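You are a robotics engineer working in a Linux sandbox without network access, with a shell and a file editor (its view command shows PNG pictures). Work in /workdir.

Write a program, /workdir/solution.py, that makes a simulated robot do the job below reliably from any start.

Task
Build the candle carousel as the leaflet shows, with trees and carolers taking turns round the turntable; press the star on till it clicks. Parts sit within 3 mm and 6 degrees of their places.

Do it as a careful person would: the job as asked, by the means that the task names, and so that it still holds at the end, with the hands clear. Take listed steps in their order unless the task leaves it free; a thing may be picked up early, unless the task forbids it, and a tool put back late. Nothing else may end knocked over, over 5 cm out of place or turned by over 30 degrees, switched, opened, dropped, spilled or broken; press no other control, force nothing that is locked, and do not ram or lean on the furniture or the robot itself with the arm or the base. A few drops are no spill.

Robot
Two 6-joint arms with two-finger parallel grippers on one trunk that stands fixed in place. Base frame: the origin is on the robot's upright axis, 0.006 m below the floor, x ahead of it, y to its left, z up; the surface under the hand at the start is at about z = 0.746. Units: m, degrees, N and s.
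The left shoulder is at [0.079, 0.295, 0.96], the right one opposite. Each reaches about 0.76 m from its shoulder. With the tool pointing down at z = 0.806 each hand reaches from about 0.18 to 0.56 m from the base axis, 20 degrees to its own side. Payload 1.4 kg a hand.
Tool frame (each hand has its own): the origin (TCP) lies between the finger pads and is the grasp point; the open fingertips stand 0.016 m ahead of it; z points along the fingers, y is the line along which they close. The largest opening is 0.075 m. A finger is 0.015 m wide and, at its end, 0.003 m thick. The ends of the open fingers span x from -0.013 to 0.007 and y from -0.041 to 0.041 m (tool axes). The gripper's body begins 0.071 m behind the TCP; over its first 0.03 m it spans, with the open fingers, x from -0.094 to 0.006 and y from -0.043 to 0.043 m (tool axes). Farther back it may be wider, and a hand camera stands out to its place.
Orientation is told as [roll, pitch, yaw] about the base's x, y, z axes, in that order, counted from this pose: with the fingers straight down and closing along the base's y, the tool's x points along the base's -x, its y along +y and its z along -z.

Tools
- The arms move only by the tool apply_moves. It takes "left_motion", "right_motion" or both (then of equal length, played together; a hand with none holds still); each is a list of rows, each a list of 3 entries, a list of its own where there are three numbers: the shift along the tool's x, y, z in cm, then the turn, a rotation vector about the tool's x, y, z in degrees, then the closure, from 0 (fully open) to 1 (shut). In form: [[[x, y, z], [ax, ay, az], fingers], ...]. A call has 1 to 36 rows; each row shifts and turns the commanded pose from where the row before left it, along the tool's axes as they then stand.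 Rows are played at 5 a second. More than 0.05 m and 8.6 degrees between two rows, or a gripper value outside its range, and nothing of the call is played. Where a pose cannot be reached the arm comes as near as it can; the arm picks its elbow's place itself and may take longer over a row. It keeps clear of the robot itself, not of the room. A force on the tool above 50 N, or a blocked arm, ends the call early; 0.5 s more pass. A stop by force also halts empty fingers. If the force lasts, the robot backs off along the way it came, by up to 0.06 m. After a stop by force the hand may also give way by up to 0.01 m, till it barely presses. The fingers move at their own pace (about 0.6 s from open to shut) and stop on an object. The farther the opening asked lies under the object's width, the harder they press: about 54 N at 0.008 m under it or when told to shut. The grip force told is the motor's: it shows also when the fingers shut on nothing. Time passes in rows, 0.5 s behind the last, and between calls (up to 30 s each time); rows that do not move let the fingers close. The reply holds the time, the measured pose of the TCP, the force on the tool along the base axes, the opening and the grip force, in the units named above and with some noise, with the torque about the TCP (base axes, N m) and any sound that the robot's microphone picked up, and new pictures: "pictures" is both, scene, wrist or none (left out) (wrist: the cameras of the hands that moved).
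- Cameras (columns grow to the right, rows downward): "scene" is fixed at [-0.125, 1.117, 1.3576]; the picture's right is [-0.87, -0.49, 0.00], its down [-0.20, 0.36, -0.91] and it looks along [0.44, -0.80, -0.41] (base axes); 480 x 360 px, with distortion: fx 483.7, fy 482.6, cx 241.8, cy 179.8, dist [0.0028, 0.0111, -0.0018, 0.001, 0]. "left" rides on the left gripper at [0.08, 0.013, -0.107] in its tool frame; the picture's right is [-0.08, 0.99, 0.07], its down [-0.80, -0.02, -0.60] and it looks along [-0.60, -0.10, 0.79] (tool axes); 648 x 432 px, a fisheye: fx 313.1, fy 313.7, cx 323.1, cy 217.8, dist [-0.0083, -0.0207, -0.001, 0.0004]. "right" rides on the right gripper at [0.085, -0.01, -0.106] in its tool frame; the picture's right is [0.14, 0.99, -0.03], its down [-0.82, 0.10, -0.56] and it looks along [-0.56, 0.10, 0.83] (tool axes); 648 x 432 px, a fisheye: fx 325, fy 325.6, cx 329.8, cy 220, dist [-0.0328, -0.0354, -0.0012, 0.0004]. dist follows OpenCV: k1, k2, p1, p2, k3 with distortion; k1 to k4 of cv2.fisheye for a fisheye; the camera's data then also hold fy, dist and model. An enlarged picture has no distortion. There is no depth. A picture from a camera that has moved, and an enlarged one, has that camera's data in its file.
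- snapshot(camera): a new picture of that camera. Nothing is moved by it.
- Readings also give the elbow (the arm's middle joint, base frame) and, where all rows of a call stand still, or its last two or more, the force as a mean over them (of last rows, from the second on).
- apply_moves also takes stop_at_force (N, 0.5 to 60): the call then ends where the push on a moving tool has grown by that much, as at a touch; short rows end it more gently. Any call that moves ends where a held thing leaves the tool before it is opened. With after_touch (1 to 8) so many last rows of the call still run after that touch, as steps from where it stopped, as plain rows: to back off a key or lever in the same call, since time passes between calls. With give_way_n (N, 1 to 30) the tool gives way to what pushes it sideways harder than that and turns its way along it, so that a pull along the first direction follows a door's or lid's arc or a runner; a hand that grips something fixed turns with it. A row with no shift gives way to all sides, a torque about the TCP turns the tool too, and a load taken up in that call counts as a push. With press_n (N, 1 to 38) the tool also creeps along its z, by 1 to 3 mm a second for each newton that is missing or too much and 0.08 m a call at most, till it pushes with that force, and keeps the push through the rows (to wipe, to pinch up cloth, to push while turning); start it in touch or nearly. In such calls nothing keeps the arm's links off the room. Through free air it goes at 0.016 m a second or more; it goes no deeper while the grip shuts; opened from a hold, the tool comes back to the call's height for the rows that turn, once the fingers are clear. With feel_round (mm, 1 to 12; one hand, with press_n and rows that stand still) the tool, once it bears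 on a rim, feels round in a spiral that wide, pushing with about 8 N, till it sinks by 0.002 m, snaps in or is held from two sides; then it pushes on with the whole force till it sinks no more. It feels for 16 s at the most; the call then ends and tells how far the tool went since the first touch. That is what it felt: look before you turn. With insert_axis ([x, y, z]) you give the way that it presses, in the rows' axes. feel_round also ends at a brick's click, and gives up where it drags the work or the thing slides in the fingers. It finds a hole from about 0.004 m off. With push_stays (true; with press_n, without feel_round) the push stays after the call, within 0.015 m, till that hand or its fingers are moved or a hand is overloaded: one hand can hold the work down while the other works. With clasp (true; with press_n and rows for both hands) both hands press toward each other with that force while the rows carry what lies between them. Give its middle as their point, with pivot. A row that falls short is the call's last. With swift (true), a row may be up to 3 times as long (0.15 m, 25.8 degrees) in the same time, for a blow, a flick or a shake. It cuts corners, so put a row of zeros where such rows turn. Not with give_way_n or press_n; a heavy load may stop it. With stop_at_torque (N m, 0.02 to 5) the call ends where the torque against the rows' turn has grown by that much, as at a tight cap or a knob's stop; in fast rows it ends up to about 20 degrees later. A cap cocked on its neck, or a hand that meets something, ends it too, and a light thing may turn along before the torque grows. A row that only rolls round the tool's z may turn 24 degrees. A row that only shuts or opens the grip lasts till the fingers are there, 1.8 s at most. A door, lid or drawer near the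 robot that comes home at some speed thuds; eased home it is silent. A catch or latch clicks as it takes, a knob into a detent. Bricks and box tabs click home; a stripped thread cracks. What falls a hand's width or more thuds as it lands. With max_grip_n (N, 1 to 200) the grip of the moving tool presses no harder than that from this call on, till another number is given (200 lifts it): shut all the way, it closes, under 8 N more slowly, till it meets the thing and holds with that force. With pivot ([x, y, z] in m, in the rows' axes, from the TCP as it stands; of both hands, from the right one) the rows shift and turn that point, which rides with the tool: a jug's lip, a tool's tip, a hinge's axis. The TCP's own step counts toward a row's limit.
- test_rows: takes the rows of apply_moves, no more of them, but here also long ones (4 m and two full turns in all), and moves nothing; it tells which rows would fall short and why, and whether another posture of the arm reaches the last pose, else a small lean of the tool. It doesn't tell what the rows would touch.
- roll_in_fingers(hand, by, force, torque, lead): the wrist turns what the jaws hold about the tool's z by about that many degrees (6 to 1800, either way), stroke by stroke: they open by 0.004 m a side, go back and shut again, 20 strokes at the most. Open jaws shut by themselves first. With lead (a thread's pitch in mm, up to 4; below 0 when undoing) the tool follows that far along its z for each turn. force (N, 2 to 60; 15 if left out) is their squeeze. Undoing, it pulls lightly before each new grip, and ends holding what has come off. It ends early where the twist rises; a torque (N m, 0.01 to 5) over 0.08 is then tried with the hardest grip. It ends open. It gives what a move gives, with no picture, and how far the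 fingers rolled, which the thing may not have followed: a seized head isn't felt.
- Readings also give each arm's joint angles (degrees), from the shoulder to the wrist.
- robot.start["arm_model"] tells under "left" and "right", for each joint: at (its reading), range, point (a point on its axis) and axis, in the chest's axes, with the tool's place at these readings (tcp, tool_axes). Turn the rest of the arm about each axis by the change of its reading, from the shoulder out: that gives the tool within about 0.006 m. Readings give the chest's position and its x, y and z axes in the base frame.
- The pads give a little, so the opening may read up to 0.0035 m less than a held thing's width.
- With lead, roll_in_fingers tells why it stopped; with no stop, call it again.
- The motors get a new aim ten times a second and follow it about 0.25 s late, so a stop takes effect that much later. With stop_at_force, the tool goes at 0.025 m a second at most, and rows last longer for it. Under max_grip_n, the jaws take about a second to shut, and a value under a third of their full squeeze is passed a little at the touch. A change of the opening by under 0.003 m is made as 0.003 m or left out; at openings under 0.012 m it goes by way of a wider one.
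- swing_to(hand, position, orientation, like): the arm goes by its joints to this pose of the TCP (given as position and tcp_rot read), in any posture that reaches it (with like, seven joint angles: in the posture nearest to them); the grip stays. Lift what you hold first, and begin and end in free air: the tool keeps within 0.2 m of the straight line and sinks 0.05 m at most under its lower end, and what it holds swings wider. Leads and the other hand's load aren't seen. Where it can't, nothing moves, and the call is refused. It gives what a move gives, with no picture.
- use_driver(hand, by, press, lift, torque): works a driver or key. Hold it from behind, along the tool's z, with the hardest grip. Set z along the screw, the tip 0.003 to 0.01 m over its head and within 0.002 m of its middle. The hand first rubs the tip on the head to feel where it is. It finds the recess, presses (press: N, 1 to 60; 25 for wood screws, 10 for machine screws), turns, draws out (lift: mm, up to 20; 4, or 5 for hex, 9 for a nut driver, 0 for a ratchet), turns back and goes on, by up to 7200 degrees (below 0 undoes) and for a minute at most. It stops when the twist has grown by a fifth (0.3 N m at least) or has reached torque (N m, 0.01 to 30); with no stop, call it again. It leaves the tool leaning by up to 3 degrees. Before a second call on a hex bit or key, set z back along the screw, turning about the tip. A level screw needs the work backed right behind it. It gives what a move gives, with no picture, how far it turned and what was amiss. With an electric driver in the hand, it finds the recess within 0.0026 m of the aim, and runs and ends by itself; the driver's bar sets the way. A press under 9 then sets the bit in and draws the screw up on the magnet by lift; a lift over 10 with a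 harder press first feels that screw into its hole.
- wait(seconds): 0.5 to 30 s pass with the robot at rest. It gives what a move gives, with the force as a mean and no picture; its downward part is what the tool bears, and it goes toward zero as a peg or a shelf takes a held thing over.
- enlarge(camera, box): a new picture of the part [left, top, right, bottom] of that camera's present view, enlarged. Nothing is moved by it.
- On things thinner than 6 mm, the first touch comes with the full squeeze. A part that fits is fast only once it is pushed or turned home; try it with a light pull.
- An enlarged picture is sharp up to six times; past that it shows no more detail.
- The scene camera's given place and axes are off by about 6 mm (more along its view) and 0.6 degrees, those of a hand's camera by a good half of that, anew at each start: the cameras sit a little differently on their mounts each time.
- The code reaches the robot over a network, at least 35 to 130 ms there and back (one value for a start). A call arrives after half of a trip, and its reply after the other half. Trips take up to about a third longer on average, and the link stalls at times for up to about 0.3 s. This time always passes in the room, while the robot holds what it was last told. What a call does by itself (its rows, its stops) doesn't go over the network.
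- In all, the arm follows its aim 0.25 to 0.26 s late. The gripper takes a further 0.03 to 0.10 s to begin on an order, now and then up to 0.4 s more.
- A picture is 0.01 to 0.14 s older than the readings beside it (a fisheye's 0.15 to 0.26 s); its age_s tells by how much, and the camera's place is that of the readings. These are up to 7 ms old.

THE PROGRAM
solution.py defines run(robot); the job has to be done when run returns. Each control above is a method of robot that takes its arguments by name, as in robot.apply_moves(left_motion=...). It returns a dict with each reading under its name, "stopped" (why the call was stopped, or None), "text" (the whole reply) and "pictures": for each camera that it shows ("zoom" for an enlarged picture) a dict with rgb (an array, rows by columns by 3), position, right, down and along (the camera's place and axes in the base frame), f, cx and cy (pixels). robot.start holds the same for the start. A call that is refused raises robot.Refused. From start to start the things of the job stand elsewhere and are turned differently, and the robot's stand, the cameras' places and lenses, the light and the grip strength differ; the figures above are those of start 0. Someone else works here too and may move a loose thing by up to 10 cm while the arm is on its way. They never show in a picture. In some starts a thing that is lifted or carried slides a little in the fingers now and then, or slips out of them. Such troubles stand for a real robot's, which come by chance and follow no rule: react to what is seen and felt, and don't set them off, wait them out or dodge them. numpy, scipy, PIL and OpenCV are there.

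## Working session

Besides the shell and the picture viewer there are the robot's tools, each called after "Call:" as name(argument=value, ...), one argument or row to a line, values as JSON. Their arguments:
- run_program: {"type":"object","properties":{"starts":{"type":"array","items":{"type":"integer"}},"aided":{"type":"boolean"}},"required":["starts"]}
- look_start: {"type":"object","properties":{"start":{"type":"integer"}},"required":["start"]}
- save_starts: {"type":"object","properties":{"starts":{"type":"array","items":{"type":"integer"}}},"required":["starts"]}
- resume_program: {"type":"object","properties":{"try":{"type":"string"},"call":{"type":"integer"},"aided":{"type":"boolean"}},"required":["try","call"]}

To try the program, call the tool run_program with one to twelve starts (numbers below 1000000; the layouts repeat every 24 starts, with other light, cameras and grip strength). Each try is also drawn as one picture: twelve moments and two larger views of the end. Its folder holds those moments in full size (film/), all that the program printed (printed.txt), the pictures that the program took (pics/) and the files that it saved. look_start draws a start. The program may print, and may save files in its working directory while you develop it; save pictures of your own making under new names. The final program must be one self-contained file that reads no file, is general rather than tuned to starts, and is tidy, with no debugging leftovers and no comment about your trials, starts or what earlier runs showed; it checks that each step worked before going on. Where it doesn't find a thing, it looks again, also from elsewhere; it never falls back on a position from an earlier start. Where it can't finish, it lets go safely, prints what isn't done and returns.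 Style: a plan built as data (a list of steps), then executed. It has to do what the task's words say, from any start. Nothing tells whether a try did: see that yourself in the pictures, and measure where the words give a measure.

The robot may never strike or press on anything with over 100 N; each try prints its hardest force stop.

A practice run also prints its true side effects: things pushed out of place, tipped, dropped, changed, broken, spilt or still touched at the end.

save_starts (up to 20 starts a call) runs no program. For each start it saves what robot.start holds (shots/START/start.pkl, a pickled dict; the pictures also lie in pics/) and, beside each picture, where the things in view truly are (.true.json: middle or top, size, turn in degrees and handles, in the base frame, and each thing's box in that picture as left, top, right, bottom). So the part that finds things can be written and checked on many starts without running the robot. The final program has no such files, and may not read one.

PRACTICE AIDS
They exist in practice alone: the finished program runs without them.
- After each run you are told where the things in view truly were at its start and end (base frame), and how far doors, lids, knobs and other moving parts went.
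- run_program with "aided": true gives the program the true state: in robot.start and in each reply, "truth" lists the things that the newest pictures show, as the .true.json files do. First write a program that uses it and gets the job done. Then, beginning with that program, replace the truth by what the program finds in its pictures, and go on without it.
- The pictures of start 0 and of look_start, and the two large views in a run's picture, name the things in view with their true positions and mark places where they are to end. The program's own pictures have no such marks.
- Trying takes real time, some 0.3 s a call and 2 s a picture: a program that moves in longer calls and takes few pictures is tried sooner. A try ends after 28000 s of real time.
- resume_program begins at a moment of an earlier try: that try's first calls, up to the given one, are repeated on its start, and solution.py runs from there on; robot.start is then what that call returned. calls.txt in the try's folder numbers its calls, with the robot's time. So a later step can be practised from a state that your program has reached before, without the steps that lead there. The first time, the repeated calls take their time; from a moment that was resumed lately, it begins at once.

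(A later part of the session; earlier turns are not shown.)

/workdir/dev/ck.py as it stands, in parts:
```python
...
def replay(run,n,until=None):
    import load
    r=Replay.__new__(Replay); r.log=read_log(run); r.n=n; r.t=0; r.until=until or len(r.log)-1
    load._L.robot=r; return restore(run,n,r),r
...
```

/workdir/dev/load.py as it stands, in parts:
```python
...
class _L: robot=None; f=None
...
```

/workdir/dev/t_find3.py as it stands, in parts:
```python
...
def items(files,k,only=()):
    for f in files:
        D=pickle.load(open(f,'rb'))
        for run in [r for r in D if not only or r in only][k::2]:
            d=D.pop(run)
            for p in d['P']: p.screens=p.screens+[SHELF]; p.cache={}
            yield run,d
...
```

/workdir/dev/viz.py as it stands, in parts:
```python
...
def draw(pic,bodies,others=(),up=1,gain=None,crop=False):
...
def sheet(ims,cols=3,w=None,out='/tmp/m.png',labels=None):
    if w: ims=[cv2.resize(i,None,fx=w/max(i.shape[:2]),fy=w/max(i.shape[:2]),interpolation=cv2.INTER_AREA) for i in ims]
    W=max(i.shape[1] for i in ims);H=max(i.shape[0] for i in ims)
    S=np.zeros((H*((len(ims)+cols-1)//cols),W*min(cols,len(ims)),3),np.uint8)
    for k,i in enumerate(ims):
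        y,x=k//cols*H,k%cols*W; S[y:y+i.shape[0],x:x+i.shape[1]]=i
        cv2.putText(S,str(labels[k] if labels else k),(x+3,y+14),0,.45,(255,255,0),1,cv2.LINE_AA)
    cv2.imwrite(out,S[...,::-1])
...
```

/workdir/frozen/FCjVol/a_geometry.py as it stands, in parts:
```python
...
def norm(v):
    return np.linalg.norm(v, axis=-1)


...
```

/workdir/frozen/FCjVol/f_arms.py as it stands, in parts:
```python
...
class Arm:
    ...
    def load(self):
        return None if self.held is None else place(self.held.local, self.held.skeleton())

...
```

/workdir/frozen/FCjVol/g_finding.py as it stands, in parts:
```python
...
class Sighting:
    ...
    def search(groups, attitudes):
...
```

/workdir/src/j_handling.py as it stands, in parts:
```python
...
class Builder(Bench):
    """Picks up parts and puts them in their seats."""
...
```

View /tmp/m.png

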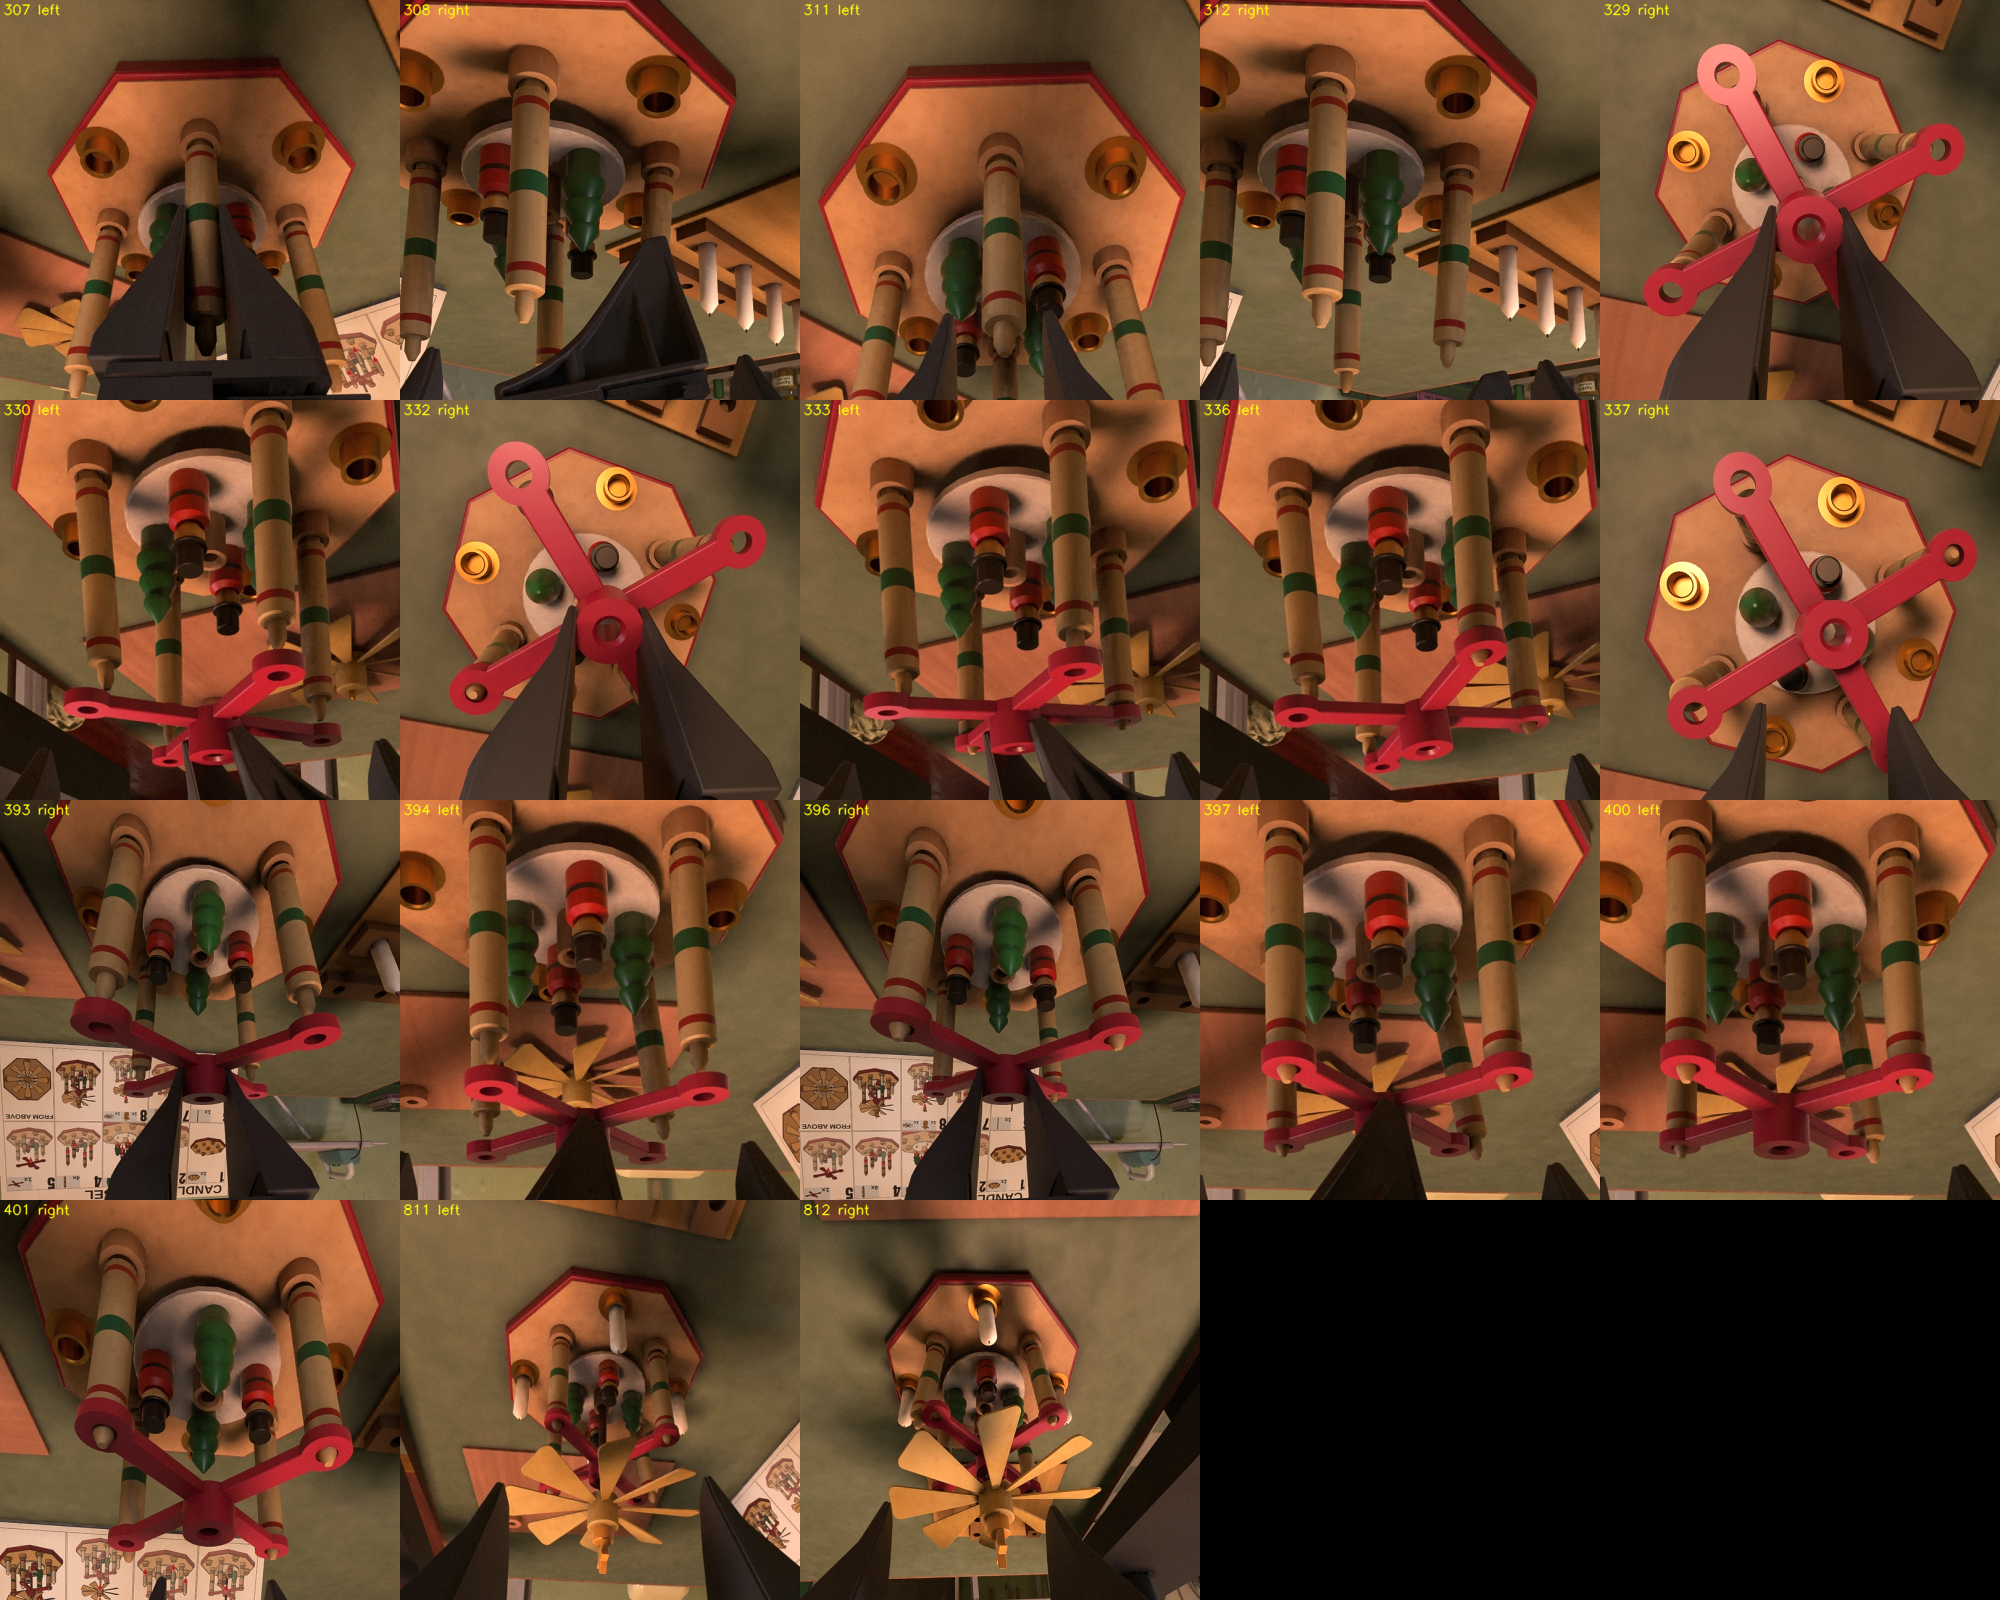

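```bash
cd /workdir/dev && python - <<'E'
import glob,re,numpy as np,collections
D=collections.defaultdict(list); S=collections.defaultdict(list)
for f in sorted(glob.glob('/workdir/runs/0[23]*/notes.txt')):
    run=f.split('/')[-2]
    if run[:3]<'026': continue
    kind=None
    for l in open(f):
        m=re.search(r' MOVE (\w+)',l)
        if m: kind=m[1]
        m=re.search(r' load \((.*?)\) \[(.*?)\]',l)
        if m: S[kind].append((max(map(float,m[1].split())),len(m[1].split()),run,l.split()[0]))
        m=re.search(r'SEATED (\w+) \[(.*?)\] \((.*?)\)',l)
        if m:
            v=np.array(m[2].split(),float); s=max(map(float,m[3].split()))
            if s>.3: D[m[1]].append((np.hypot(v[3],v[4]),np.hypot(v[0],v[1]),v[2],s,run[9:]+':'+l.split()[0]))
for k,v in D.items():
    a=np.array([x[:4] for x in v]); print(k,len(v),'lean',np.percentile(a[:,0],[50,90,97,100]).round(1),'off',np.percentile(a[:,1],[50,97,100]).round(1),'z',np.percentile(a[:,2],[0,3,97,100]).round(1),[(x[4],round(x[0],1)) for x in sorted(v)[-4:]])
for k,v in S.items():
    print(k,np.percentile([x[0] for x in v],[1,5,25,50]).round(2),'multi',round(np.mean([x[1]>1 for x in v]),3),sorted(set(x[2][9:]+':'+str(int(x[3])//20*20) for x in v if x[1]>1))[:14])
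E
cat > t_l.py <<'E'
from ck import *
import load
load._L.f=sys.stdout
run,n,until=sys.argv[1],int(sys.argv[2]),int(sys.argv[3])
B,r=replay(run,n,until); keep=[]
sb=Builder.sight_build
def s(self,arms,focus):
    f=sb(self,arms,focus); keep[:]=f.pictures; return f
Builder.sight_build=s
st=[s for s in PLAN if not s.check(B,*s.seats)][0]
try: st.action(B,*st.seats)
except BaseException as e: print('end',repr(e)[:200])
arm=[a for a in B.arms if a.held][0]; part=arm.held
ims=[draw(p,[part],B.things) for p in keep]; part.local=arm.grasp
ims+=[draw(p,[part],B.things) for p in keep]
sheet(ims,2,760)
E
python t_l.py 035_start123 286 299
```

```text
turntable 47 lean [0.2 0.3 0.4 0.5] off [0.4 0.6 0.6] z [-0.2 -0.2 -0.   0. ] [('73:105', np.float64(0.4)), ('129:104', np.float64(0.4)), ('92:74', np.float64(0.4)), ('75:101', np.float64(0.5))]
caroler 93 lean [0.5 1.  1.2 1.5] off [0.4 0.9 1.1] z [-0.5 -0.4  0.   0. ] [('96:215', np.float64(1.2)), ('65:147', np.float64(1.2)), ('63:234', np.float64(1.4)), ('152:204', np.float64(1.5))]
tree 93 lean [0.6 1.  1.2 1.7] off [0.4 0.9 1.1] z [-0.5 -0.3  0.2  0.4] [('94:191', np.float64(1.2)), ('134:194', np.float64(1.3)), ('123:179', np.float64(1.5)), ('78:205', np.float64(1.7))]
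pillar 184 lean [0.4 0.8 1.3 4.7] off [0.3 0.6 0.6] z [-1.  -0.3  0.3  1.7] [('136:231', np.float64(1.5)), ('60:254', np.float64(1.7)), ('74:234', np.float64(3.3)), ('123:312', np.float64(4.7))]
cross 47 lean [0.1 0.2 0.3 7. ] off [0.6 1.5 4.6] z [-0.2 -0.1  0.3  6.9] [('72:367', np.float64(0.2)), ('119:372', np.float64(0.2)), ('123:401', np.float64(0.3)), ('123:342', np.float64(7.0))]
spindle 45 lean [0.2 0.4 0.5 0.5] off [0.8 1.1 1.1] z [-0.3 -0.3  0.2  0.2] [('123:438', np.float64(0.4)), ('95:373', np.float64(0.4)), ('134:383', np.float64(0.5)), ('69:366', np.float64(0.5))]
candle 182 lean [0.2 0.5 1.1 2.9] off [0.3 1.  9. ] z [-3.4 -0.5  0.3  0.5] [('75:439', np.float64(1.4)), ('131:480', np.float64(2.0)), ('72:489', np.float64(2.1)), ('71:614', np.float64(2.9))]
fan 44 lean [0.4 0.7 0.9 1.1] off [0.8 2.5 2.8] z [-0.6 -0.6 -0.2 -0.2] [('119:551', np.float64(0.8)), ('92:497', np.float64(0.8)), ('76:562', np.float64(0.9)), ('63:525', np.float64(1.1))]
star 55 lean [0.9 1.9 2.9 3.4] off [0.4 2.2 2.6] z [-1.7 -1.6  0.3  0.4] [('69:535', np.float64(2.8)), ('58:606', np.float64(2.8)), ('55:627', np.float64(3.1)), ('58:586', np.float64(3.4))]
turntable [0.63 0.68 0.73 0.75] multi 0.013 ['138:80', '63:80']
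caroler [0.58 0.61 0.66 0.7 ] multi 0.02 ['133:180', '56:120', '70:240', '78:100', '94:120']
tree [0.46 0.51 0.56 0.6 ] multi 0.233 ['119:160', '120:140', '122:160', '128:160', '129:140', '130:140', '131:160', '132:160', '132:180', '133:160', '134:160', '134:180', '135:160', '136:140']
pillar [0.47 0.52 0.58 0.61] multi 0.203 ['119:260', '119:280', '119:320', '119:340', '121:280', '122:220', '122:240', '122:300', '123:280', '123:300', '127:240', '128:300', '129:240', '129:280']
cross [0.63 0.67 0.74 0.78] multi 0.014 ['72:340', '76:360']
spindle [0.62 0.71 0.79 0.86] multi 0.041 ['128:360', '65:460', '65:480', '65:500', '68:320', '68:340', '72:380', '96:440']
candle [0.57 0.64 0.75 0.79] multi 0.049 ['128:480', '131:460', '135:440', '137:420', '56:420', '56:440', '56:460', '56:480', '58:400', '60:380', '60:400', '68:420', '68:460', '71:400']
fan [0.63 0.67 0.71 0.74] multi 0.007 ['133:480']
star [0.34 0.43 0.54 0.57] multi 0.261 ['120:600', '123:600', '123:620', '134:540', '136:520', '136:540', '138:560', '55:580', '55:600', '56:560', '56:580', '57:580', '57:600', '59:500']
286 t0 MOVE pillar [-48.1 48.1 18.2] left 0.74 tilt 16.00 (70 98)
288 t438   near [1.9 -1.8 0.1 0.4 0.5 0.1] ()
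289 t438   close pillar [-0.6 -0.7 1.4 -0.8 -0.0 0.0] (0.89)
290 t440  approach [-0.8 -0.3 0.1 -0.1 -0.0 -0.0] [-0.8 -0.3 0.1 -0.1 -0.0 -0.0] open 38.90
291 t442  approach [-0.1 -0.1 0.7 -0.0 -0.0 -0.0] [-0.1 -0.1 0.7 -0.0 -0.0 -0.0] open 38.90
292 t443  approach [0.3 0.0 0.4 0.0 0.1 0.0] [0.3 0.0 0.4 0.0 0.1 0.0] open 38.90
293 t445  closed 15.00 of 16.41 [0.1 -0.0 0.1 -0.0 0.0 -0.0] [-0.8 0.3 0.5]
296 t448   build 1 0.77 ([0.0 0.0 0.0 0.0 0.0 0.0] [0.4 -2.0 -1.6 0.2 -0.4 0.1])
299 t453   build 2 0.78 ([-0.6 2.0 -3.2 -0.0 -0.1 0.2] [-0.0 0.3 -0.1 -0.0 -0.0 -0.0])
299 t453   load (0.45 0.40 0.43 0.46 0.14 0.27 0.11 0.08) [-2.6 -0.7 -5.0 0.3 0.4 -0.1]
end End()
```

View /tmp/m.png

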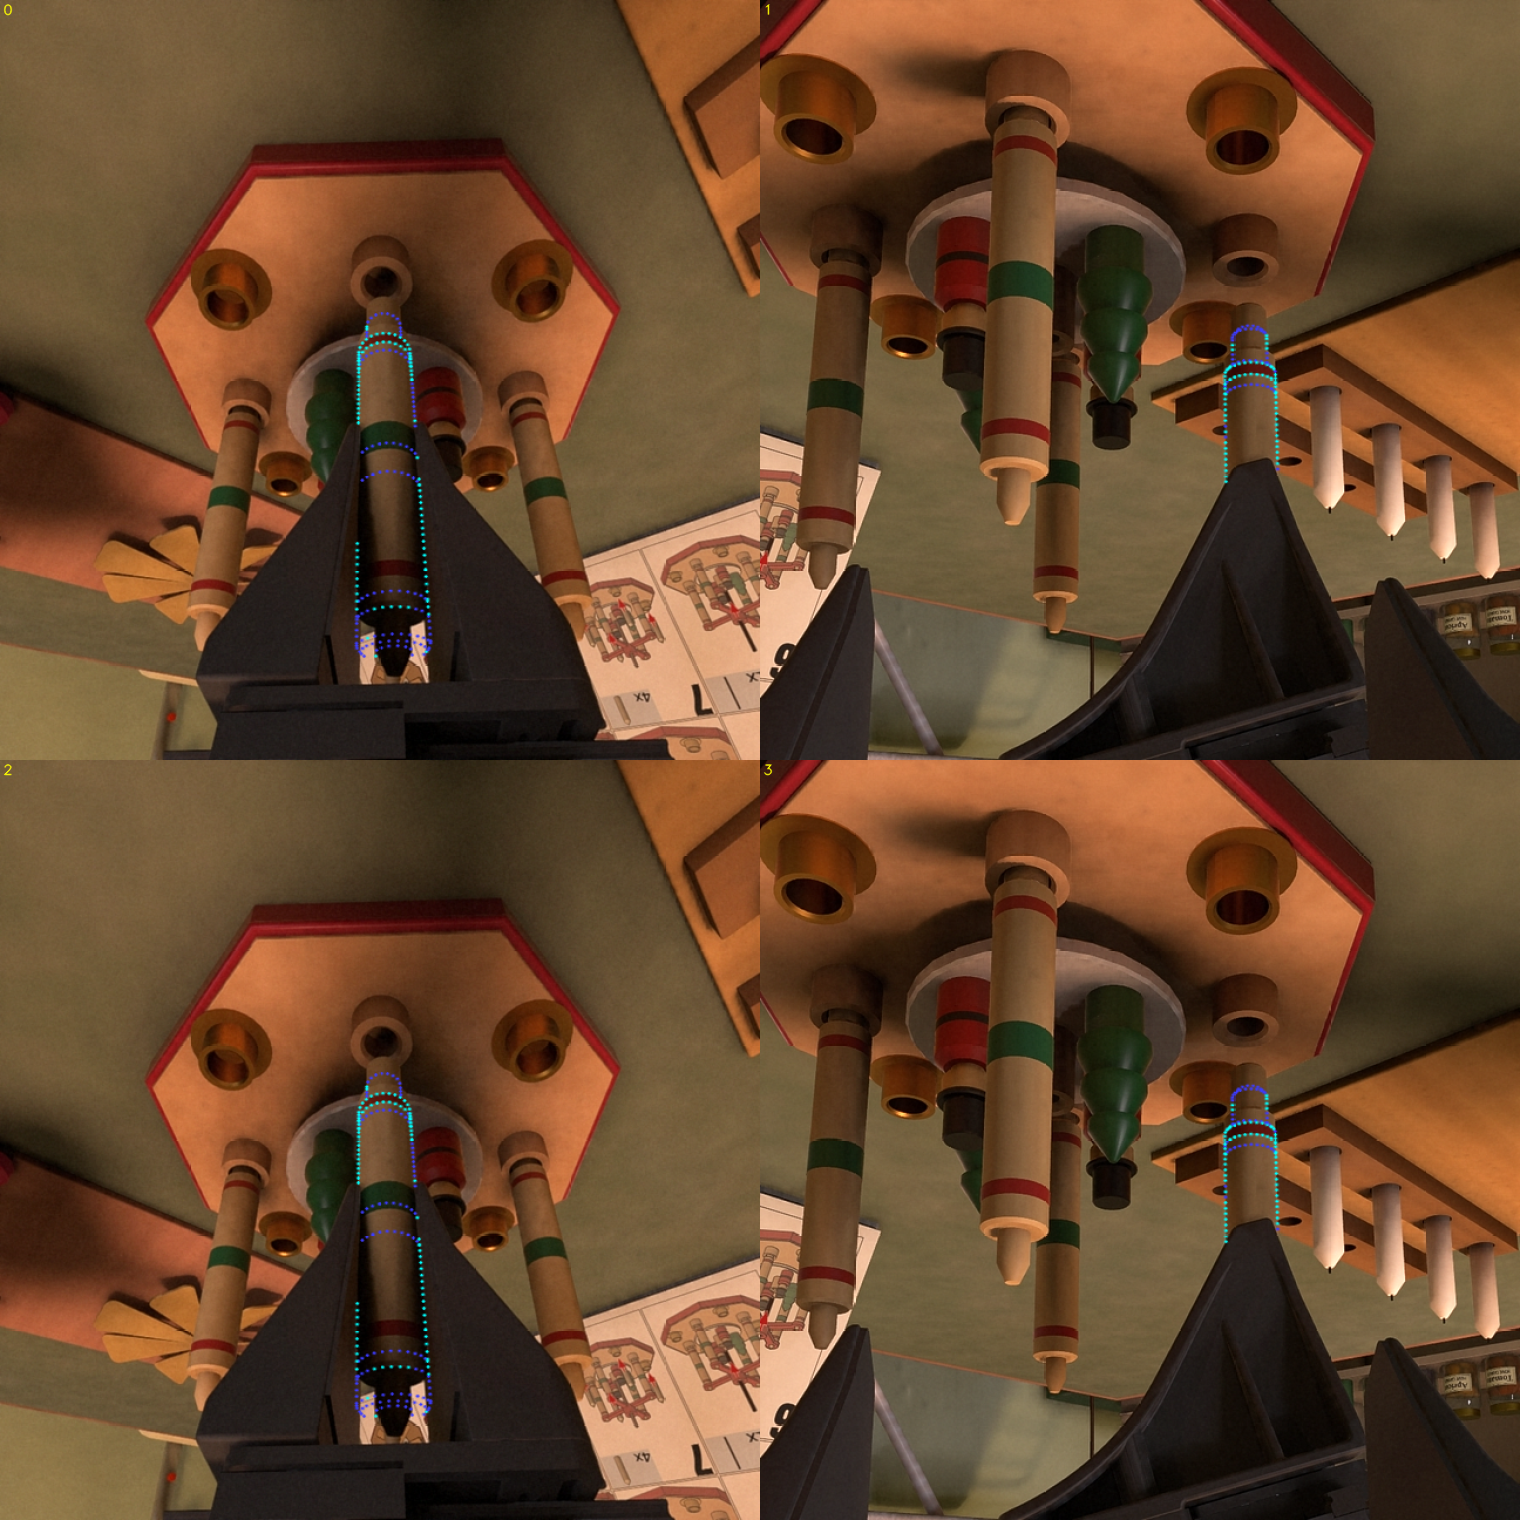

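```bash
cd /workdir/dev && python - <<'E'
import glob,re,numpy as np,collections
for f in sorted(glob.glob('/workdir/runs/0[23]*/notes.txt')):
    run=f.split('/')[-2]
    if run[:3]<'028': continue
    kind=None; out=[]
    for l in open(f):
        m=re.search(r' MOVE (\w+)',l)
        if m: kind=m[1]; ck=l.split()[0]; first=True
        m=re.search(r' load \((.*?)\) \[(.*?)\]',l)
        if m:
            v=np.array(m[2].split(),float); s=list(map(float,m[1].split()))
            if np.linalg.norm(v[:3])>3.5 or np.linalg.norm(v[3:])>4 and kind not in('star',) or (first and kind=='pillar' and max(s)<.52): out.append(f"{run} {kind} ck{ck} {l.split()[0]}{'*'*first} {s[0]:.2f}>{max(s):.2f}/{len(s)} [{m[2]}]")
            first=False
    print(*out,sep='\n',end='\n'*bool(out))
E
grep -n "class Replay" -A28 load.py
```

```text
028_start63 turntable ck74 87* 0.52>0.52/26 [0.3 -1.5 2.0 0.6 -4.8 -2.1]
028_start63 star ck540 566 0.32>0.34/26 [0.4 -0.5 3.5 -10.7 -4.4 -3.7]
028_start64 turntable ck91 106* 0.78>0.78/1 [1.5 0.0 -1.4 -1.3 0.5 -4.3]
028_start64 tree ck192 205* 0.65>0.65/1 [-1.6 -0.2 4.8 -0.2 -0.5 -0.0]
028_start69 star ck511 525* 0.44>0.44/26 [1.6 0.2 4.2 -4.1 -2.6 -0.0]
028_start70 caroler ck224 239* 0.67>0.67/1 [-3.0 0.3 4.8 -0.3 -0.7 0.3]
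028_start70 pillar ck305 323 0.56>0.56/8 [-1.6 0.1 -3.2 0.3 -2.5 -0.0]
029_start65 turntable ck65 79* 0.68>0.68/1 [3.7 0.7 -0.2 -0.0 -0.2 1.6]
029_start65 pillar ck361 395 0.61>0.61/1 [-2.1 0.1 -2.8 0.1 -2.9 -0.0]
029_start65 cross ck423 440* 0.70>0.70/1 [-4.9 -0.2 0.9 0.2 -0.2 -0.5]
029_start65 spindle ck451 478 0.48>0.62/8 [36.7 0.5 -66.8 -0.1 28.5 0.2]
029_start65 spindle ck451 484 0.52>0.61/8 [2.3 1.2 -50.8 -0.5 20.2 0.6]
029_start65 spindle ck451 490 0.48>0.62/8 [-35.0 -1.3 -77.6 -0.2 32.1 -0.4]
029_start65 spindle ck451 496 0.58>0.68/3 [-2.8 0.2 -7.1 0.1 4.2 0.1]
029_start65 spindle ck451 502 0.61>0.67/5 [4.7 -0.0 -4.5 -0.0 0.2 -0.0]
029_start66 turntable ck65 80* 0.76>0.76/1 [1.2 0.0 -0.3 -0.7 -7.6 -2.9]
029_start66 pillar ck230 251 0.65>0.65/1 [-2.2 0.0 -2.9 -0.0 0.0 -0.0]
029_start68 tree ck109 123* 0.57>0.57/8 [-1.4 -0.2 4.6 -0.4 -0.2 -0.0]
029_start68 spindle ck314 328* 0.87>0.87/1 [4.5 0.2 -4.4 -0.0 0.5 -0.0]
029_start68 spindle ck314 331 0.72>0.72/1 [-5.0 -0.5 2.8 0.2 -2.3 -0.1]
029_start68 spindle ck314 334 0.78>0.78/1 [7.5 0.8 -5.1 -0.2 2.8 0.1]
029_start68 spindle ck314 337 0.54>0.66/8 [-2.5 -0.5 5.3 0.1 -1.7 -0.1]
029_start68 spindle ck314 340 0.78>0.78/1 [-4.8 -0.3 -0.3 0.1 -1.0 -0.1]
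029_start71 tree ck167 180* 0.50>0.50/8 [-2.3 0.1 4.5 -0.3 0.9 -0.2]
029_start71 pillar ck216 230* 0.50>0.52/8 [1.5 -0.9 3.2 0.2 1.8 -0.0]
029_start71 pillar ck216 240 0.57>0.57/8 [-1.0 -0.2 -3.4 0.0 0.3 -0.1]
029_start71 candle ck396 408* 0.60>0.60/8 [-25.1 0.4 -13.9 0.3 -29.9 0.2]
029_start71 candle ck396 412 0.61>0.69/6 [16.6 -0.1 4.6 -0.3 19.4 -0.2]
029_start71 candle ck396 431 0.62>0.67/3 [-1.6 -0.9 -6.9 -0.0 -4.7 0.1]
029_start71 candle ck566 577* 0.49>0.64/8 [-12.5 -0.6 -3.7 -0.0 -13.7 0.0]
029_start72 pillar ck251 270 0.55>0.55/8 [-1.6 0.2 -3.5 -0.1 0.2 0.0]
029_start72 pillar ck251 274 0.55>0.55/8 [1.8 -0.1 4.1 0.0 0.1 0.0]
029_start72 spindle ck367 387 0.42>0.85/8 [48.5 1.1 -71.1 -0.1 31.7 0.2]
029_start72 spindle ck367 391 0.78>0.78/1 [1.6 -0.2 -5.0 0.0 1.9 -0.1]
029_start72 spindle ck367 398 0.58>0.82/2 [0.8 0.3 -9.1 0.0 4.2 0.2]
029_start72 candle ck434 448* 0.85>0.85/1 [2.4 -0.1 4.3 -0.0 1.0 0.0]
029_start72 candle ck458 472* 0.52>0.59/8 [-22.0 0.0 -11.6 0.0 -25.8 0.0]
030_start73 tree ck187 203* 0.71>0.71/1 [-1.5 0.0 3.6 -0.1 -0.4 -0.0]
030_start73 pillar ck304 324 0.54>0.54/8 [-2.4 -0.1 -2.6 0.4 -3.9 -0.1]
030_start73 candle ck445 460* 0.77>0.77/1 [3.8 -0.5 0.6 0.2 0.4 -0.1]
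030_start75 tree ck156 169* 0.70>0.70/1 [-0.6 0.1 4.3 -0.3 -0.2 -0.1]
030_start89 tree ck142 156* 0.62>0.62/1 [-1.2 -0.3 3.5 -0.1 0.2 -0.1]
030_start89 pillar ck294 311 0.44>0.44/8 [-2.6 -0.1 -2.5 0.5 -3.9 -0.2]
030_start89 pillar ck294 314 0.45>0.45/8 [0.3 0.1 -4.6 -0.5 3.7 0.1]
030_start89 pillar ck294 317 0.57>0.57/1 [1.1 -0.0 3.7 0.0 0.1 -0.0]
030_start89 pillar ck294 325 0.53>0.63/2 [1.2 0.0 3.3 -0.1 0.2 0.0]
030_start95 turntable ck80 102 0.62>0.62/1 [2.8 -0.1 7.9 -1.8 0.3 -5.1]
030_start95 pillar ck278 293* 0.49>0.49/8 [-0.6 -1.2 0.9 0.2 -0.3 -0.1]
030_start95 spindle ck330 345* 0.93>0.93/1 [-0.1 -0.4 -3.7 -0.0 0.8 0.1]
030_start95 spindle ck330 348 0.88>0.88/1 [2.4 -0.1 5.4 0.0 -0.0 -0.0]
030_start95 spindle ck330 351 0.93>0.93/1 [-2.4 0.1 -5.3 -0.1 0.1 0.0]
030_start95 spindle ck330 360 0.89>0.89/1 [-1.5 0.1 -3.2 -0.0 0.1 0.0]
030_start95 candle ck400 414* 0.80>0.80/1 [0.9 -0.9 3.3 0.3 0.7 -0.0]
030_start95 candle ck452 466* 0.84>0.84/1 [3.9 -0.7 1.3 0.4 1.4 -0.2]
030_start96 pillar ck338 368 0.51>0.51/8 [-4.5 -0.0 -6.8 -0.1 0.3 -0.1]
030_start96 spindle ck423 437* 0.90>0.90/1 [4.1 -0.1 -4.3 -0.1 0.8 0.2]
030_start96 candle ck490 504* 0.82>0.82/1 [0.1 -0.2 3.5 -0.0 -0.2 0.0]
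032_start119 tree ck148 161* 0.56>0.56/1 [-2.1 -0.8 2.9 0.2 0.6 0.0]
032_start119 pillar ck251 275 0.52>0.52/8 [1.3 -0.2 3.6 0.1 1.1 0.0]
032_start119 pillar ck251 279 0.54>0.54/8 [-1.6 0.2 -3.8 -0.1 -0.9 0.0]
032_start119 pillar ck309 340 0.52>0.52/8 [-1.6 0.2 -3.3 -0.1 -0.4 -0.0]
032_start119 spindle ck372 389* 0.91>0.91/1 [6.0 0.4 -4.3 -0.4 1.4 0.3]
032_start119 candle ck499 515* 0.80>0.80/1 [3.3 -0.7 2.1 -0.2 0.1 0.2]
032_start119 star ck634 652* 0.55>0.55/1 [1.5 -1.0 3.3 2.7 1.1 -1.9]
032_start76 tree ck131 147* 0.60>0.60/1 [-2.8 0.3 2.8 0.4 -1.8 -0.1]
032_start76 tree ck204 217* 0.67>0.67/1 [-0.5 0.9 6.1 -0.8 0.7 -0.9]
032_start76 cross ck364 378* 0.21>0.31/26 [1.8 0.5 -4.6 -0.6 2.6 -3.8]
032_start76 cross ck364 381 0.80>0.80/1 [-2.8 -0.9 4.1 -0.1 -3.0 0.7]
032_start76 candle ck509 529 0.72>0.72/1 [-2.1 0.1 -2.8 0.1 -0.5 -0.1]
032_start77 turntable ck88 102* 0.69>0.69/1 [2.2 0.1 -1.6 -0.7 -0.0 -4.7]
032_start77 pillar ck232 245* 0.61>0.61/1 [3.5 -0.3 -1.3 0.0 1.7 0.0]
032_start77 pillar ck263 281 0.56>0.56/1 [-1.5 0.1 -3.2 -0.1 -0.1 0.0]
032_start77 star ck501 515* 0.58>0.58/1 [1.1 0.2 -3.5 -0.4 -2.1 -0.2]
032_start78 pillar ck279 297 0.54>0.56/2 [-2.0 0.4 -3.5 -0.3 -0.0 0.1]
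032_start78 fan ck483 500* 0.75>0.75/1 [-0.9 -0.2 0.6 -2.2 0.0 -5.8]
032_start92 tree ck101 116* 0.56>0.56/1 [-2.2 -0.1 5.6 -0.7 0.2 -0.1]
032_start92 pillar ck237 255 0.61>0.61/1 [1.5 0.1 3.2 0.0 0.3 -0.0]
032_start92 star ck554 570* 0.60>0.60/1 [1.9 -3.4 1.1 4.1 0.1 -5.4]
032_start94 tree ck140 156* 0.64>0.64/1 [-0.3 -0.3 4.7 -0.0 0.4 0.0]
032_start94 tree ck166 180* 0.63>0.63/1 [-2.3 -0.3 4.4 0.2 -0.6 0.0]
032_start94 cross ck383 399* 0.72>0.72/1 [-3.5 -0.0 1.0 0.5 -0.3 0.2]
033_start127 pillar ck223 236* 0.57>0.57/1 [1.2 -0.2 -4.2 -0.1 1.8 0.1]
033_start127 pillar ck223 239 0.58>0.58/1 [1.2 -0.0 3.3 0.0 -0.1 -0.0]
033_start127 pillar ck258 277 0.56>0.56/1 [-3.0 -0.3 -2.7 0.6 -4.4 -0.2]
033_start127 spindle ck338 364 0.80>0.80/1 [-1.6 -0.0 -3.4 0.0 -0.0 -0.0]
033_start127 spindle ck338 367 0.80>0.80/1 [3.7 0.1 -0.9 -0.1 1.5 0.0]
033_start127 candle ck395 410* 0.76>0.76/1 [5.1 1.2 -1.6 -0.6 -0.7 0.6]
033_start127 fan ck480 495* 0.69>0.69/1 [1.7 0.8 0.5 -4.7 -0.3 -4.5]
033_start129 star ck515 539 0.61>0.61/1 [1.2 3.5 -0.6 -0.2 0.8 5.2]
033_start130 caroler ck150 164* 0.77>0.77/1 [3.1 -0.3 -1.8 -0.1 -0.4 0.0]
033_start130 pillar ck249 279 0.64>0.64/1 [-1.5 -0.1 -3.2 0.0 -0.1 -0.0]
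033_start130 star ck519 537* 0.72>0.72/1 [-0.9 0.8 4.3 2.9 0.6 2.1]
033_start131 candle ck453 476 0.61>0.61/1 [2.5 -0.1 -3.0 0.1 -0.0 -0.0]
033_start131 fan ck480 494* 0.81>0.81/1 [0.7 0.3 0.1 -2.3 -0.0 -4.8]
033_start131 star ck520 538* 0.59>0.59/1 [2.9 2.4 1.3 -8.2 1.4 2.1]
033_start132 caroler ck135 149* 0.77>0.77/1 [2.0 0.2 -3.2 -0.1 -0.4 -0.0]
033_start132 pillar ck235 259 0.59>0.59/1 [-1.8 0.1 -3.1 0.1 -3.1 -0.0]
033_start132 pillar ck235 263 0.64>0.64/1 [1.8 -0.0 3.1 -0.1 3.1 0.0]
033_start132 pillar ck235 266 0.57>0.57/1 [-1.8 0.1 -3.2 0.1 -3.1 -0.0]
033_start132 cross ck297 311* 0.81>0.81/1 [-4.8 0.1 0.9 -0.0 -0.6 -0.0]
033_start132 candle ck431 447 0.68>0.68/1 [3.4 0.1 5.1 -0.0 0.2 0.0]
033_start132 candle ck431 450 0.82>0.82/1 [-3.4 -0.1 -5.2 -0.0 -0.0 0.0]
034_start133 pillar ck239 255* 0.61>0.61/1 [3.1 -0.3 -2.4 -0.0 1.7 0.0]
034_start136 cross ck313 328* 0.74>0.74/1 [-5.5 0.1 -0.6 -0.2 -0.8 0.2]
034_start137 pillar ck281 304 0.67>0.67/1 [1.0 0.1 3.4 -0.1 0.2 0.0]
034_start137 pillar ck338 354 0.44>0.47/8 [-2.3 0.0 -7.1 -0.0 -0.0 -0.1]
034_start137 pillar ck338 360 0.54>0.62/3 [2.5 0.0 7.1 0.0 0.2 -0.0]
034_start137 cross ck364 379* 0.78>0.78/1 [-3.6 -0.2 -0.5 -0.2 -0.4 -0.6]
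034_start152 pillar ck251 271 0.60>0.60/1 [-2.0 0.1 -3.1 -0.1 -0.4 0.0]
034_start152 pillar ck275 289* 0.46>0.46/8 [-1.5 -0.7 -1.9 0.2 -2.9 -0.1]
035_start120 candle ck485 506 0.70>0.70/1 [-2.2 0.2 -3.0 -0.4 -0.7 0.3]
035_start120 fan ck510 525* 0.72>0.72/1 [1.8 -0.3 -1.1 0.1 4.7 0.5]
035_start121 pillar ck276 289* 0.50>0.50/8 [-1.6 -0.3 -2.4 0.3 -3.4 -0.1]
035_start121 spindle ck325 338* 0.93>0.93/1 [2.7 -0.2 -3.3 -0.0 0.2 0.0]
035_start121 spindle ck325 354 0.66>0.66/1 [-3.4 -0.1 3.6 -0.2 -0.1 0.2]
035_start121 candle ck358 371* 0.81>0.81/1 [3.2 -1.2 1.3 0.9 1.6 -0.2]
035_start121 candle ck415 429* 0.83>0.83/1 [3.7 -0.3 -0.8 0.1 0.5 -0.1]
035_start122 pillar ck289 304* 0.50>0.50/8 [-4.1 -0.1 0.0 -0.4 -3.7 0.1]
035_start122 pillar ck289 310 0.51>0.59/3 [2.5 -0.1 2.5 0.3 4.0 0.0]
035_start123 tree ck155 168* 0.72>0.72/1 [-1.2 -0.2 4.0 -0.3 -0.1 -0.1]
035_start123 pillar ck286 299* 0.45>0.46/8 [-2.6 -0.7 -5.0 0.3 0.4 -0.1]
035_start123 pillar ck286 302 0.49>0.49/8 [-0.5 0.1 4.4 -0.2 -4.1 0.1]
035_start123 cross ck312 333 0.77>0.77/1 [1.3 -0.1 0.5 1.0 5.0 -2.1]
035_start123 cross ck374 390* 0.78>0.78/1 [-4.2 0.1 1.8 0.2 -0.2 0.8]
035_start123 star ck588 605 0.51>0.59/2 [1.3 0.3 -5.8 -2.1 11.7 0.2]
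035_start123 star ck588 609 0.44>0.53/5 [-2.5 0.0 8.4 -2.6 -13.8 -0.9]
035_start138 turntable ck83 98* 0.15>0.64/2 [1.4 -0.1 -0.3 -1.2 -14.9 -4.7]
```

```bash
cd /workdir && cat src/c_shapes.py
```

```text
# ---------------------------------------------------------------- shapes

SKIN = 0.03 * MM


def spaced(length, spacing):
    count = max(1, int(np.ceil(length / spacing)))
    return (np.arange(count) + 0.5) / count


def along_lines(starts, ends, spacing):
    """Evenly spaced points on line pieces, and the index of the piece that each lies on."""
    counts = np.maximum(1, np.ceil(norm(ends - starts) / spacing)).astype(int)
    index = np.repeat(np.arange(len(counts)), counts)
    share = (np.arange(len(index)) - (np.cumsum(counts) - counts)[index] + 0.5) / counts[index]
    return starts[index] + share[:, None] * (ends - starts)[index], index


class Turned:
    """A solid of revolution. Its profile of (radius, height) in mm runs outward, up and inward.

    A third entry of 0 marks a soft corner of the profile, which shows only where it is the outline.
    """

    def __init__(self, profile, at=(0, 0, 0)):
        self.at = np.asarray(at, float) * MM
        self.profile = np.array([row[:2] for row in profile], float) * MM
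        self.rings = [(i, len(row) == 2) for i, row in enumerate(profile) if row[0] > 0]
        step = np.diff(self.profile, axis=0)
        self.normals = unit(step[:, ::-1] * [1, -1])
        heights = self.profile[:, 1]
        self.middle = self.at + UP * (heights.max() + heights.min()) / 2
        self.extent = np.hypot(self.profile[:, 0].max(), np.ptp(heights) / 2)
        self.corners = self.at + np.concatenate([ring_of(16, radius) + UP * z for radius, z in self.profile])

    def outline(self, eye, spacing):
        """Points, directions and outward normals of the rings and of the outline seen from eye."""
        pieces, eye = [], eye - self.at
        for i, sharp in self.rings:
            (radius, height), faces = self.profile[i], self.normals[max(i - 1, 0):i + 1]
            angles, lean = 2 * np.pi * spaced(2 * np.pi * radius, min(spacing, radius)), unit(faces.sum(0))
            if not sharp:
                facing = np.outer(heading(angles) @ eye - radius, faces[:, 0]) + (eye[2] - height) * faces[:, 1]
                angles = angles[facing[:, 0] * facing[:, -1] < 0]
            out = heading(angles)
            pieces.append((out * radius + UP * height, heading(angles + np.pi / 2), out * lean[0] + UP * lean[1]))
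        low, high, normals = self.profile[:-1], self.profile[1:], self.normals
        cosine = (low[:, 0] - normals[:, 1] * (eye[2] - low[:, 1]) / np.maximum(normals[:, 0], 1e-6))
        cosine = cosine / (norm(eye[:2]) + 1e-9)
        grazed = np.flatnonzero((normals[:, 0] > 0.05) & (np.abs(cosine) < 1))
        for side in (-1, 1) if len(grazed) else ():
            out = heading(np.arctan2(eye[1], eye[0]) + side * np.arccos(cosine[grazed]))
            starts, ends, outward = (out * a[grazed, :1] + UP * a[grazed, 1:] for a in (low, high, normals))
            points, index = along_lines(starts, ends, spacing)
            pieces.append((points, unit(ends - starts)[index], outward[index]))
        points, directions, outward = (np.concatenate(a) for a in zip(*pieces))
        return points + self.at, directions, outward

    def hides(self, points, eye):
        start, way = (points - self.at)[:, None], (eye - points)[:, None]
        low, step = self.profile[:-1], np.diff(self.profile, axis=0)
        rise = np.where(np.abs(step[:, 1]) < 1e-6, 1e-6, step[:, 1])
        slope = step[:, 0] / rise
        radius, growth = low[:, 0] + slope * (start[..., 2] - low[:, 1]), slope * way[..., 2]
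        a = (way[..., :2] ** 2).sum(-1) - growth ** 2 + 1e-15
        b = (start[..., :2] * way[..., :2]).sum(-1) - radius * growth
        square = b * b - a * ((start[..., :2] ** 2).sum(-1) - radius ** 2)
        hidden = np.zeros(len(points), bool)
        for sign in (-1, 1):
            share = (-b + sign * np.sqrt(np.maximum(square, 0))) / a
            level = (start[..., 2] + share * way[..., 2] - low[:, 1]) / rise
            hidden |= ((square > 0) & (share > 0) & (share < 1) & (level >= 0) & (level <= 1)).any(1)
        return hidden

    def distance(self, points):
        """Distance from the solid with its holes filled; below zero inside it."""
        local = points - self.at
        radius, height = norm(local[:, :2])[:, None], local[:, 2:]
        outer = self.normals[:, 0] > 0.05
        low, high = self.profile[:-1][outer], self.profile[1:][outer]
        level = np.clip((height - low[:, 1]) / (high[:, 1] - low[:, 1]), 0, 1)
        aside = radius - (low[:, 0] + level * (high[:, 0] - low[:, 0]))
        beyond = np.maximum(low[:, 1] - height, height - high[:, 1])
        outside = np.hypot(np.maximum(aside, 0), np.maximum(beyond, 0))
        return np.where(outside > 0, outside, aside).min(1)


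class Block:
    """The convex solid round some corners, given in mm. No edges show at the corners whose indices are in buried."""

    def __init__(self, corners, buried=()):
        self.corners = corners = np.asarray(corners, float) * MM
        hull = ConvexHull(corners)
        self.planes = hull.equations[np.unique(hull.equations.round(6), axis=0, return_index=True)[1]]
        edges = {}
        for face, others in enumerate(hull.neighbors):
            for other in others:
                ends = tuple(sorted(set(hull.simplices[face]) & set(hull.simplices[other])))
                if hull.equations[face, :3] @ hull.equations[other, :3] < 0.97 and set(buried).isdisjoint(ends):
                    edges[ends] = unit(hull.equations[face, :3] + hull.equations[other, :3])
        self.edges = corners[np.array(sorted(edges))]
        self.outward = np.array([edges[ends] for ends in sorted(edges)])
        self.middle = (corners.max(0) + corners.min(0)) / 2
        self.extent = norm(corners - self.middle).max()

    def outline(self, eye, spacing):
        points, index = along_lines(self.edges[:, 0], self.edges[:, 1], spacing)
        return points, unit(self.edges[:, 1] - self.edges[:, 0])[index], self.outward[index]

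    def hides(self, points, eye):
        gap = points @ self.planes[:, :3].T + self.planes[:, 3]
        rate = (eye - points) @ self.planes[:, :3].T + 1e-15
        enter = np.where(rate < 0, -gap / rate, 0).max(1)
        leave = np.where(rate > 0, -gap / rate, 1).min(1)
        return np.maximum(enter, 0) < np.minimum(leave, 1)

    def distance(self, points):
        return (points @ self.planes[:, :3].T + self.planes[:, 3]).max(1)


class Balls:
    """Balls that stand for something bulky; centres and radii in m."""

    def __init__(self, centres, radii):
        self.centres, self.radii = centres, radii
        self.corners = np.r_[centres - radii[:, None], centres + radii[:, None]]
        self.middle = centres.mean(0)
        self.extent = (norm(centres - self.middle) + radii).max()

    def hides(self, points, eye):
        way = self.centres - eye
        along = np.clip(unit(points - eye) @ way.T, 0, norm(points - eye)[:, None])
        beside = (way ** 2).sum(1) - 2 * along * (unit(points - eye) @ way.T) + along ** 2
        return (beside < self.radii ** 2).any(1)

    def distance(self, points):
        return (cdist(points, self.centres) - self.radii).min(1)


def slab(outline, low, high, frame=None, buried=()):
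    corners = np.array([(x, y, z) for z in (low, high) for x, y, *_ in outline], float)
    return Block(corners if frame is None else place(frame, corners), buried)


def box(x, y, z, frame=None):
    return slab(list(itertools.product(x, y)), *z, frame)


def ring_of(count, radius, first=0.0):
    return radius * heading(first + 2 * np.pi * np.arange(count) / count)


class Frame:
    """A pose that may ride on another one."""

    def __init__(self, local=None, parent=None):
        self.local, self.parent = pose() if local is None else local, parent

    @property
    def world(self):
        return self.local if self.parent is None else self.parent.world @ self.local

    @world.setter
    def world(self, value):
        self.local = value if self.parent is None else inverse(self.parent.world) @ value

    @property
    def position(self):
        return self.world[:3, 3]

    def ride_on(self, parent):
        world = self.world
        self.parent, self.world = parent, world

    def chain(self):
        return [self] + ([] if self.parent is None else self.parent.chain())


class Body(Frame):
    """Solids at a pose, enlarged by scale."""

    def __init__(self, kind, solids, scale=1.0, local=None, parent=None):
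        super().__init__(local, parent)
        self.kind, self.solids, self.scale = kind, solids, scale
        self.corners = np.concatenate([solid.corners for solid in solids])

    @property
    def middle(self):
        return place(self.world, (self.corners.max(0) + self.corners.min(0)) / 2 * self.scale)

    def point(self, local_mm):
        return place(self.world, np.asarray(local_mm, float) * MM * self.scale)

    def hull(self):
        return place(self.world, self.corners * self.scale)

    def own(self, points):
        return place(inverse(self.world), points) / self.scale

    def outline(self, eye, spacing):
        eye, frame = self.own(eye), self.world
        pieces = [solid.outline(eye, spacing / self.scale) for solid in self.solids]
        points, directions, outward = (np.concatenate(a) for a in zip(*pieces))
        return place(frame, points * self.scale), directions @ frame[:3, :3].T, outward @ frame[:3, :3].T

    def hides(self, points, eye):
        points, eye = self.own(points), self.own(eye)
        rays, hidden = unit(points - eye), np.zeros(len(points), bool)
        for solid in self.solids:
            way = solid.middle - eye
            near = ~hidden & (way @ way - (rays @ way) ** 2 < (solid.extent + MM) ** 2)
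            if near.any():
                hidden[near] = solid.hides(points[near], eye)
        return hidden

    def distance(self, points, limits):
        """Distances of points from the body, cut off at their limits."""
        points, result = self.own(points), limits.copy()
        for solid in self.solids:
            near = np.flatnonzero(((points - solid.middle) ** 2).sum(1) < (solid.extent + result / self.scale) ** 2)
            for first in range(0, len(near), 10000):
                some = near[first:first + 10000]
                result[some] = np.minimum(result[some], solid.distance(points[some]) * self.scale)
        return result

    def bounds(self, margin):
        return self.hull().min(0) - margin, self.hull().max(0) + margin

    def skeleton(self):
        """A few points, in its own frame, that stand for the body."""
        points = np.concatenate([solid.outline(np.ones(3), 8 * MM)[0] for solid in self.solids]) * self.scale
        return points[peaks(points, norm(points - points.mean(0)), 12 * MM, 90)]
```

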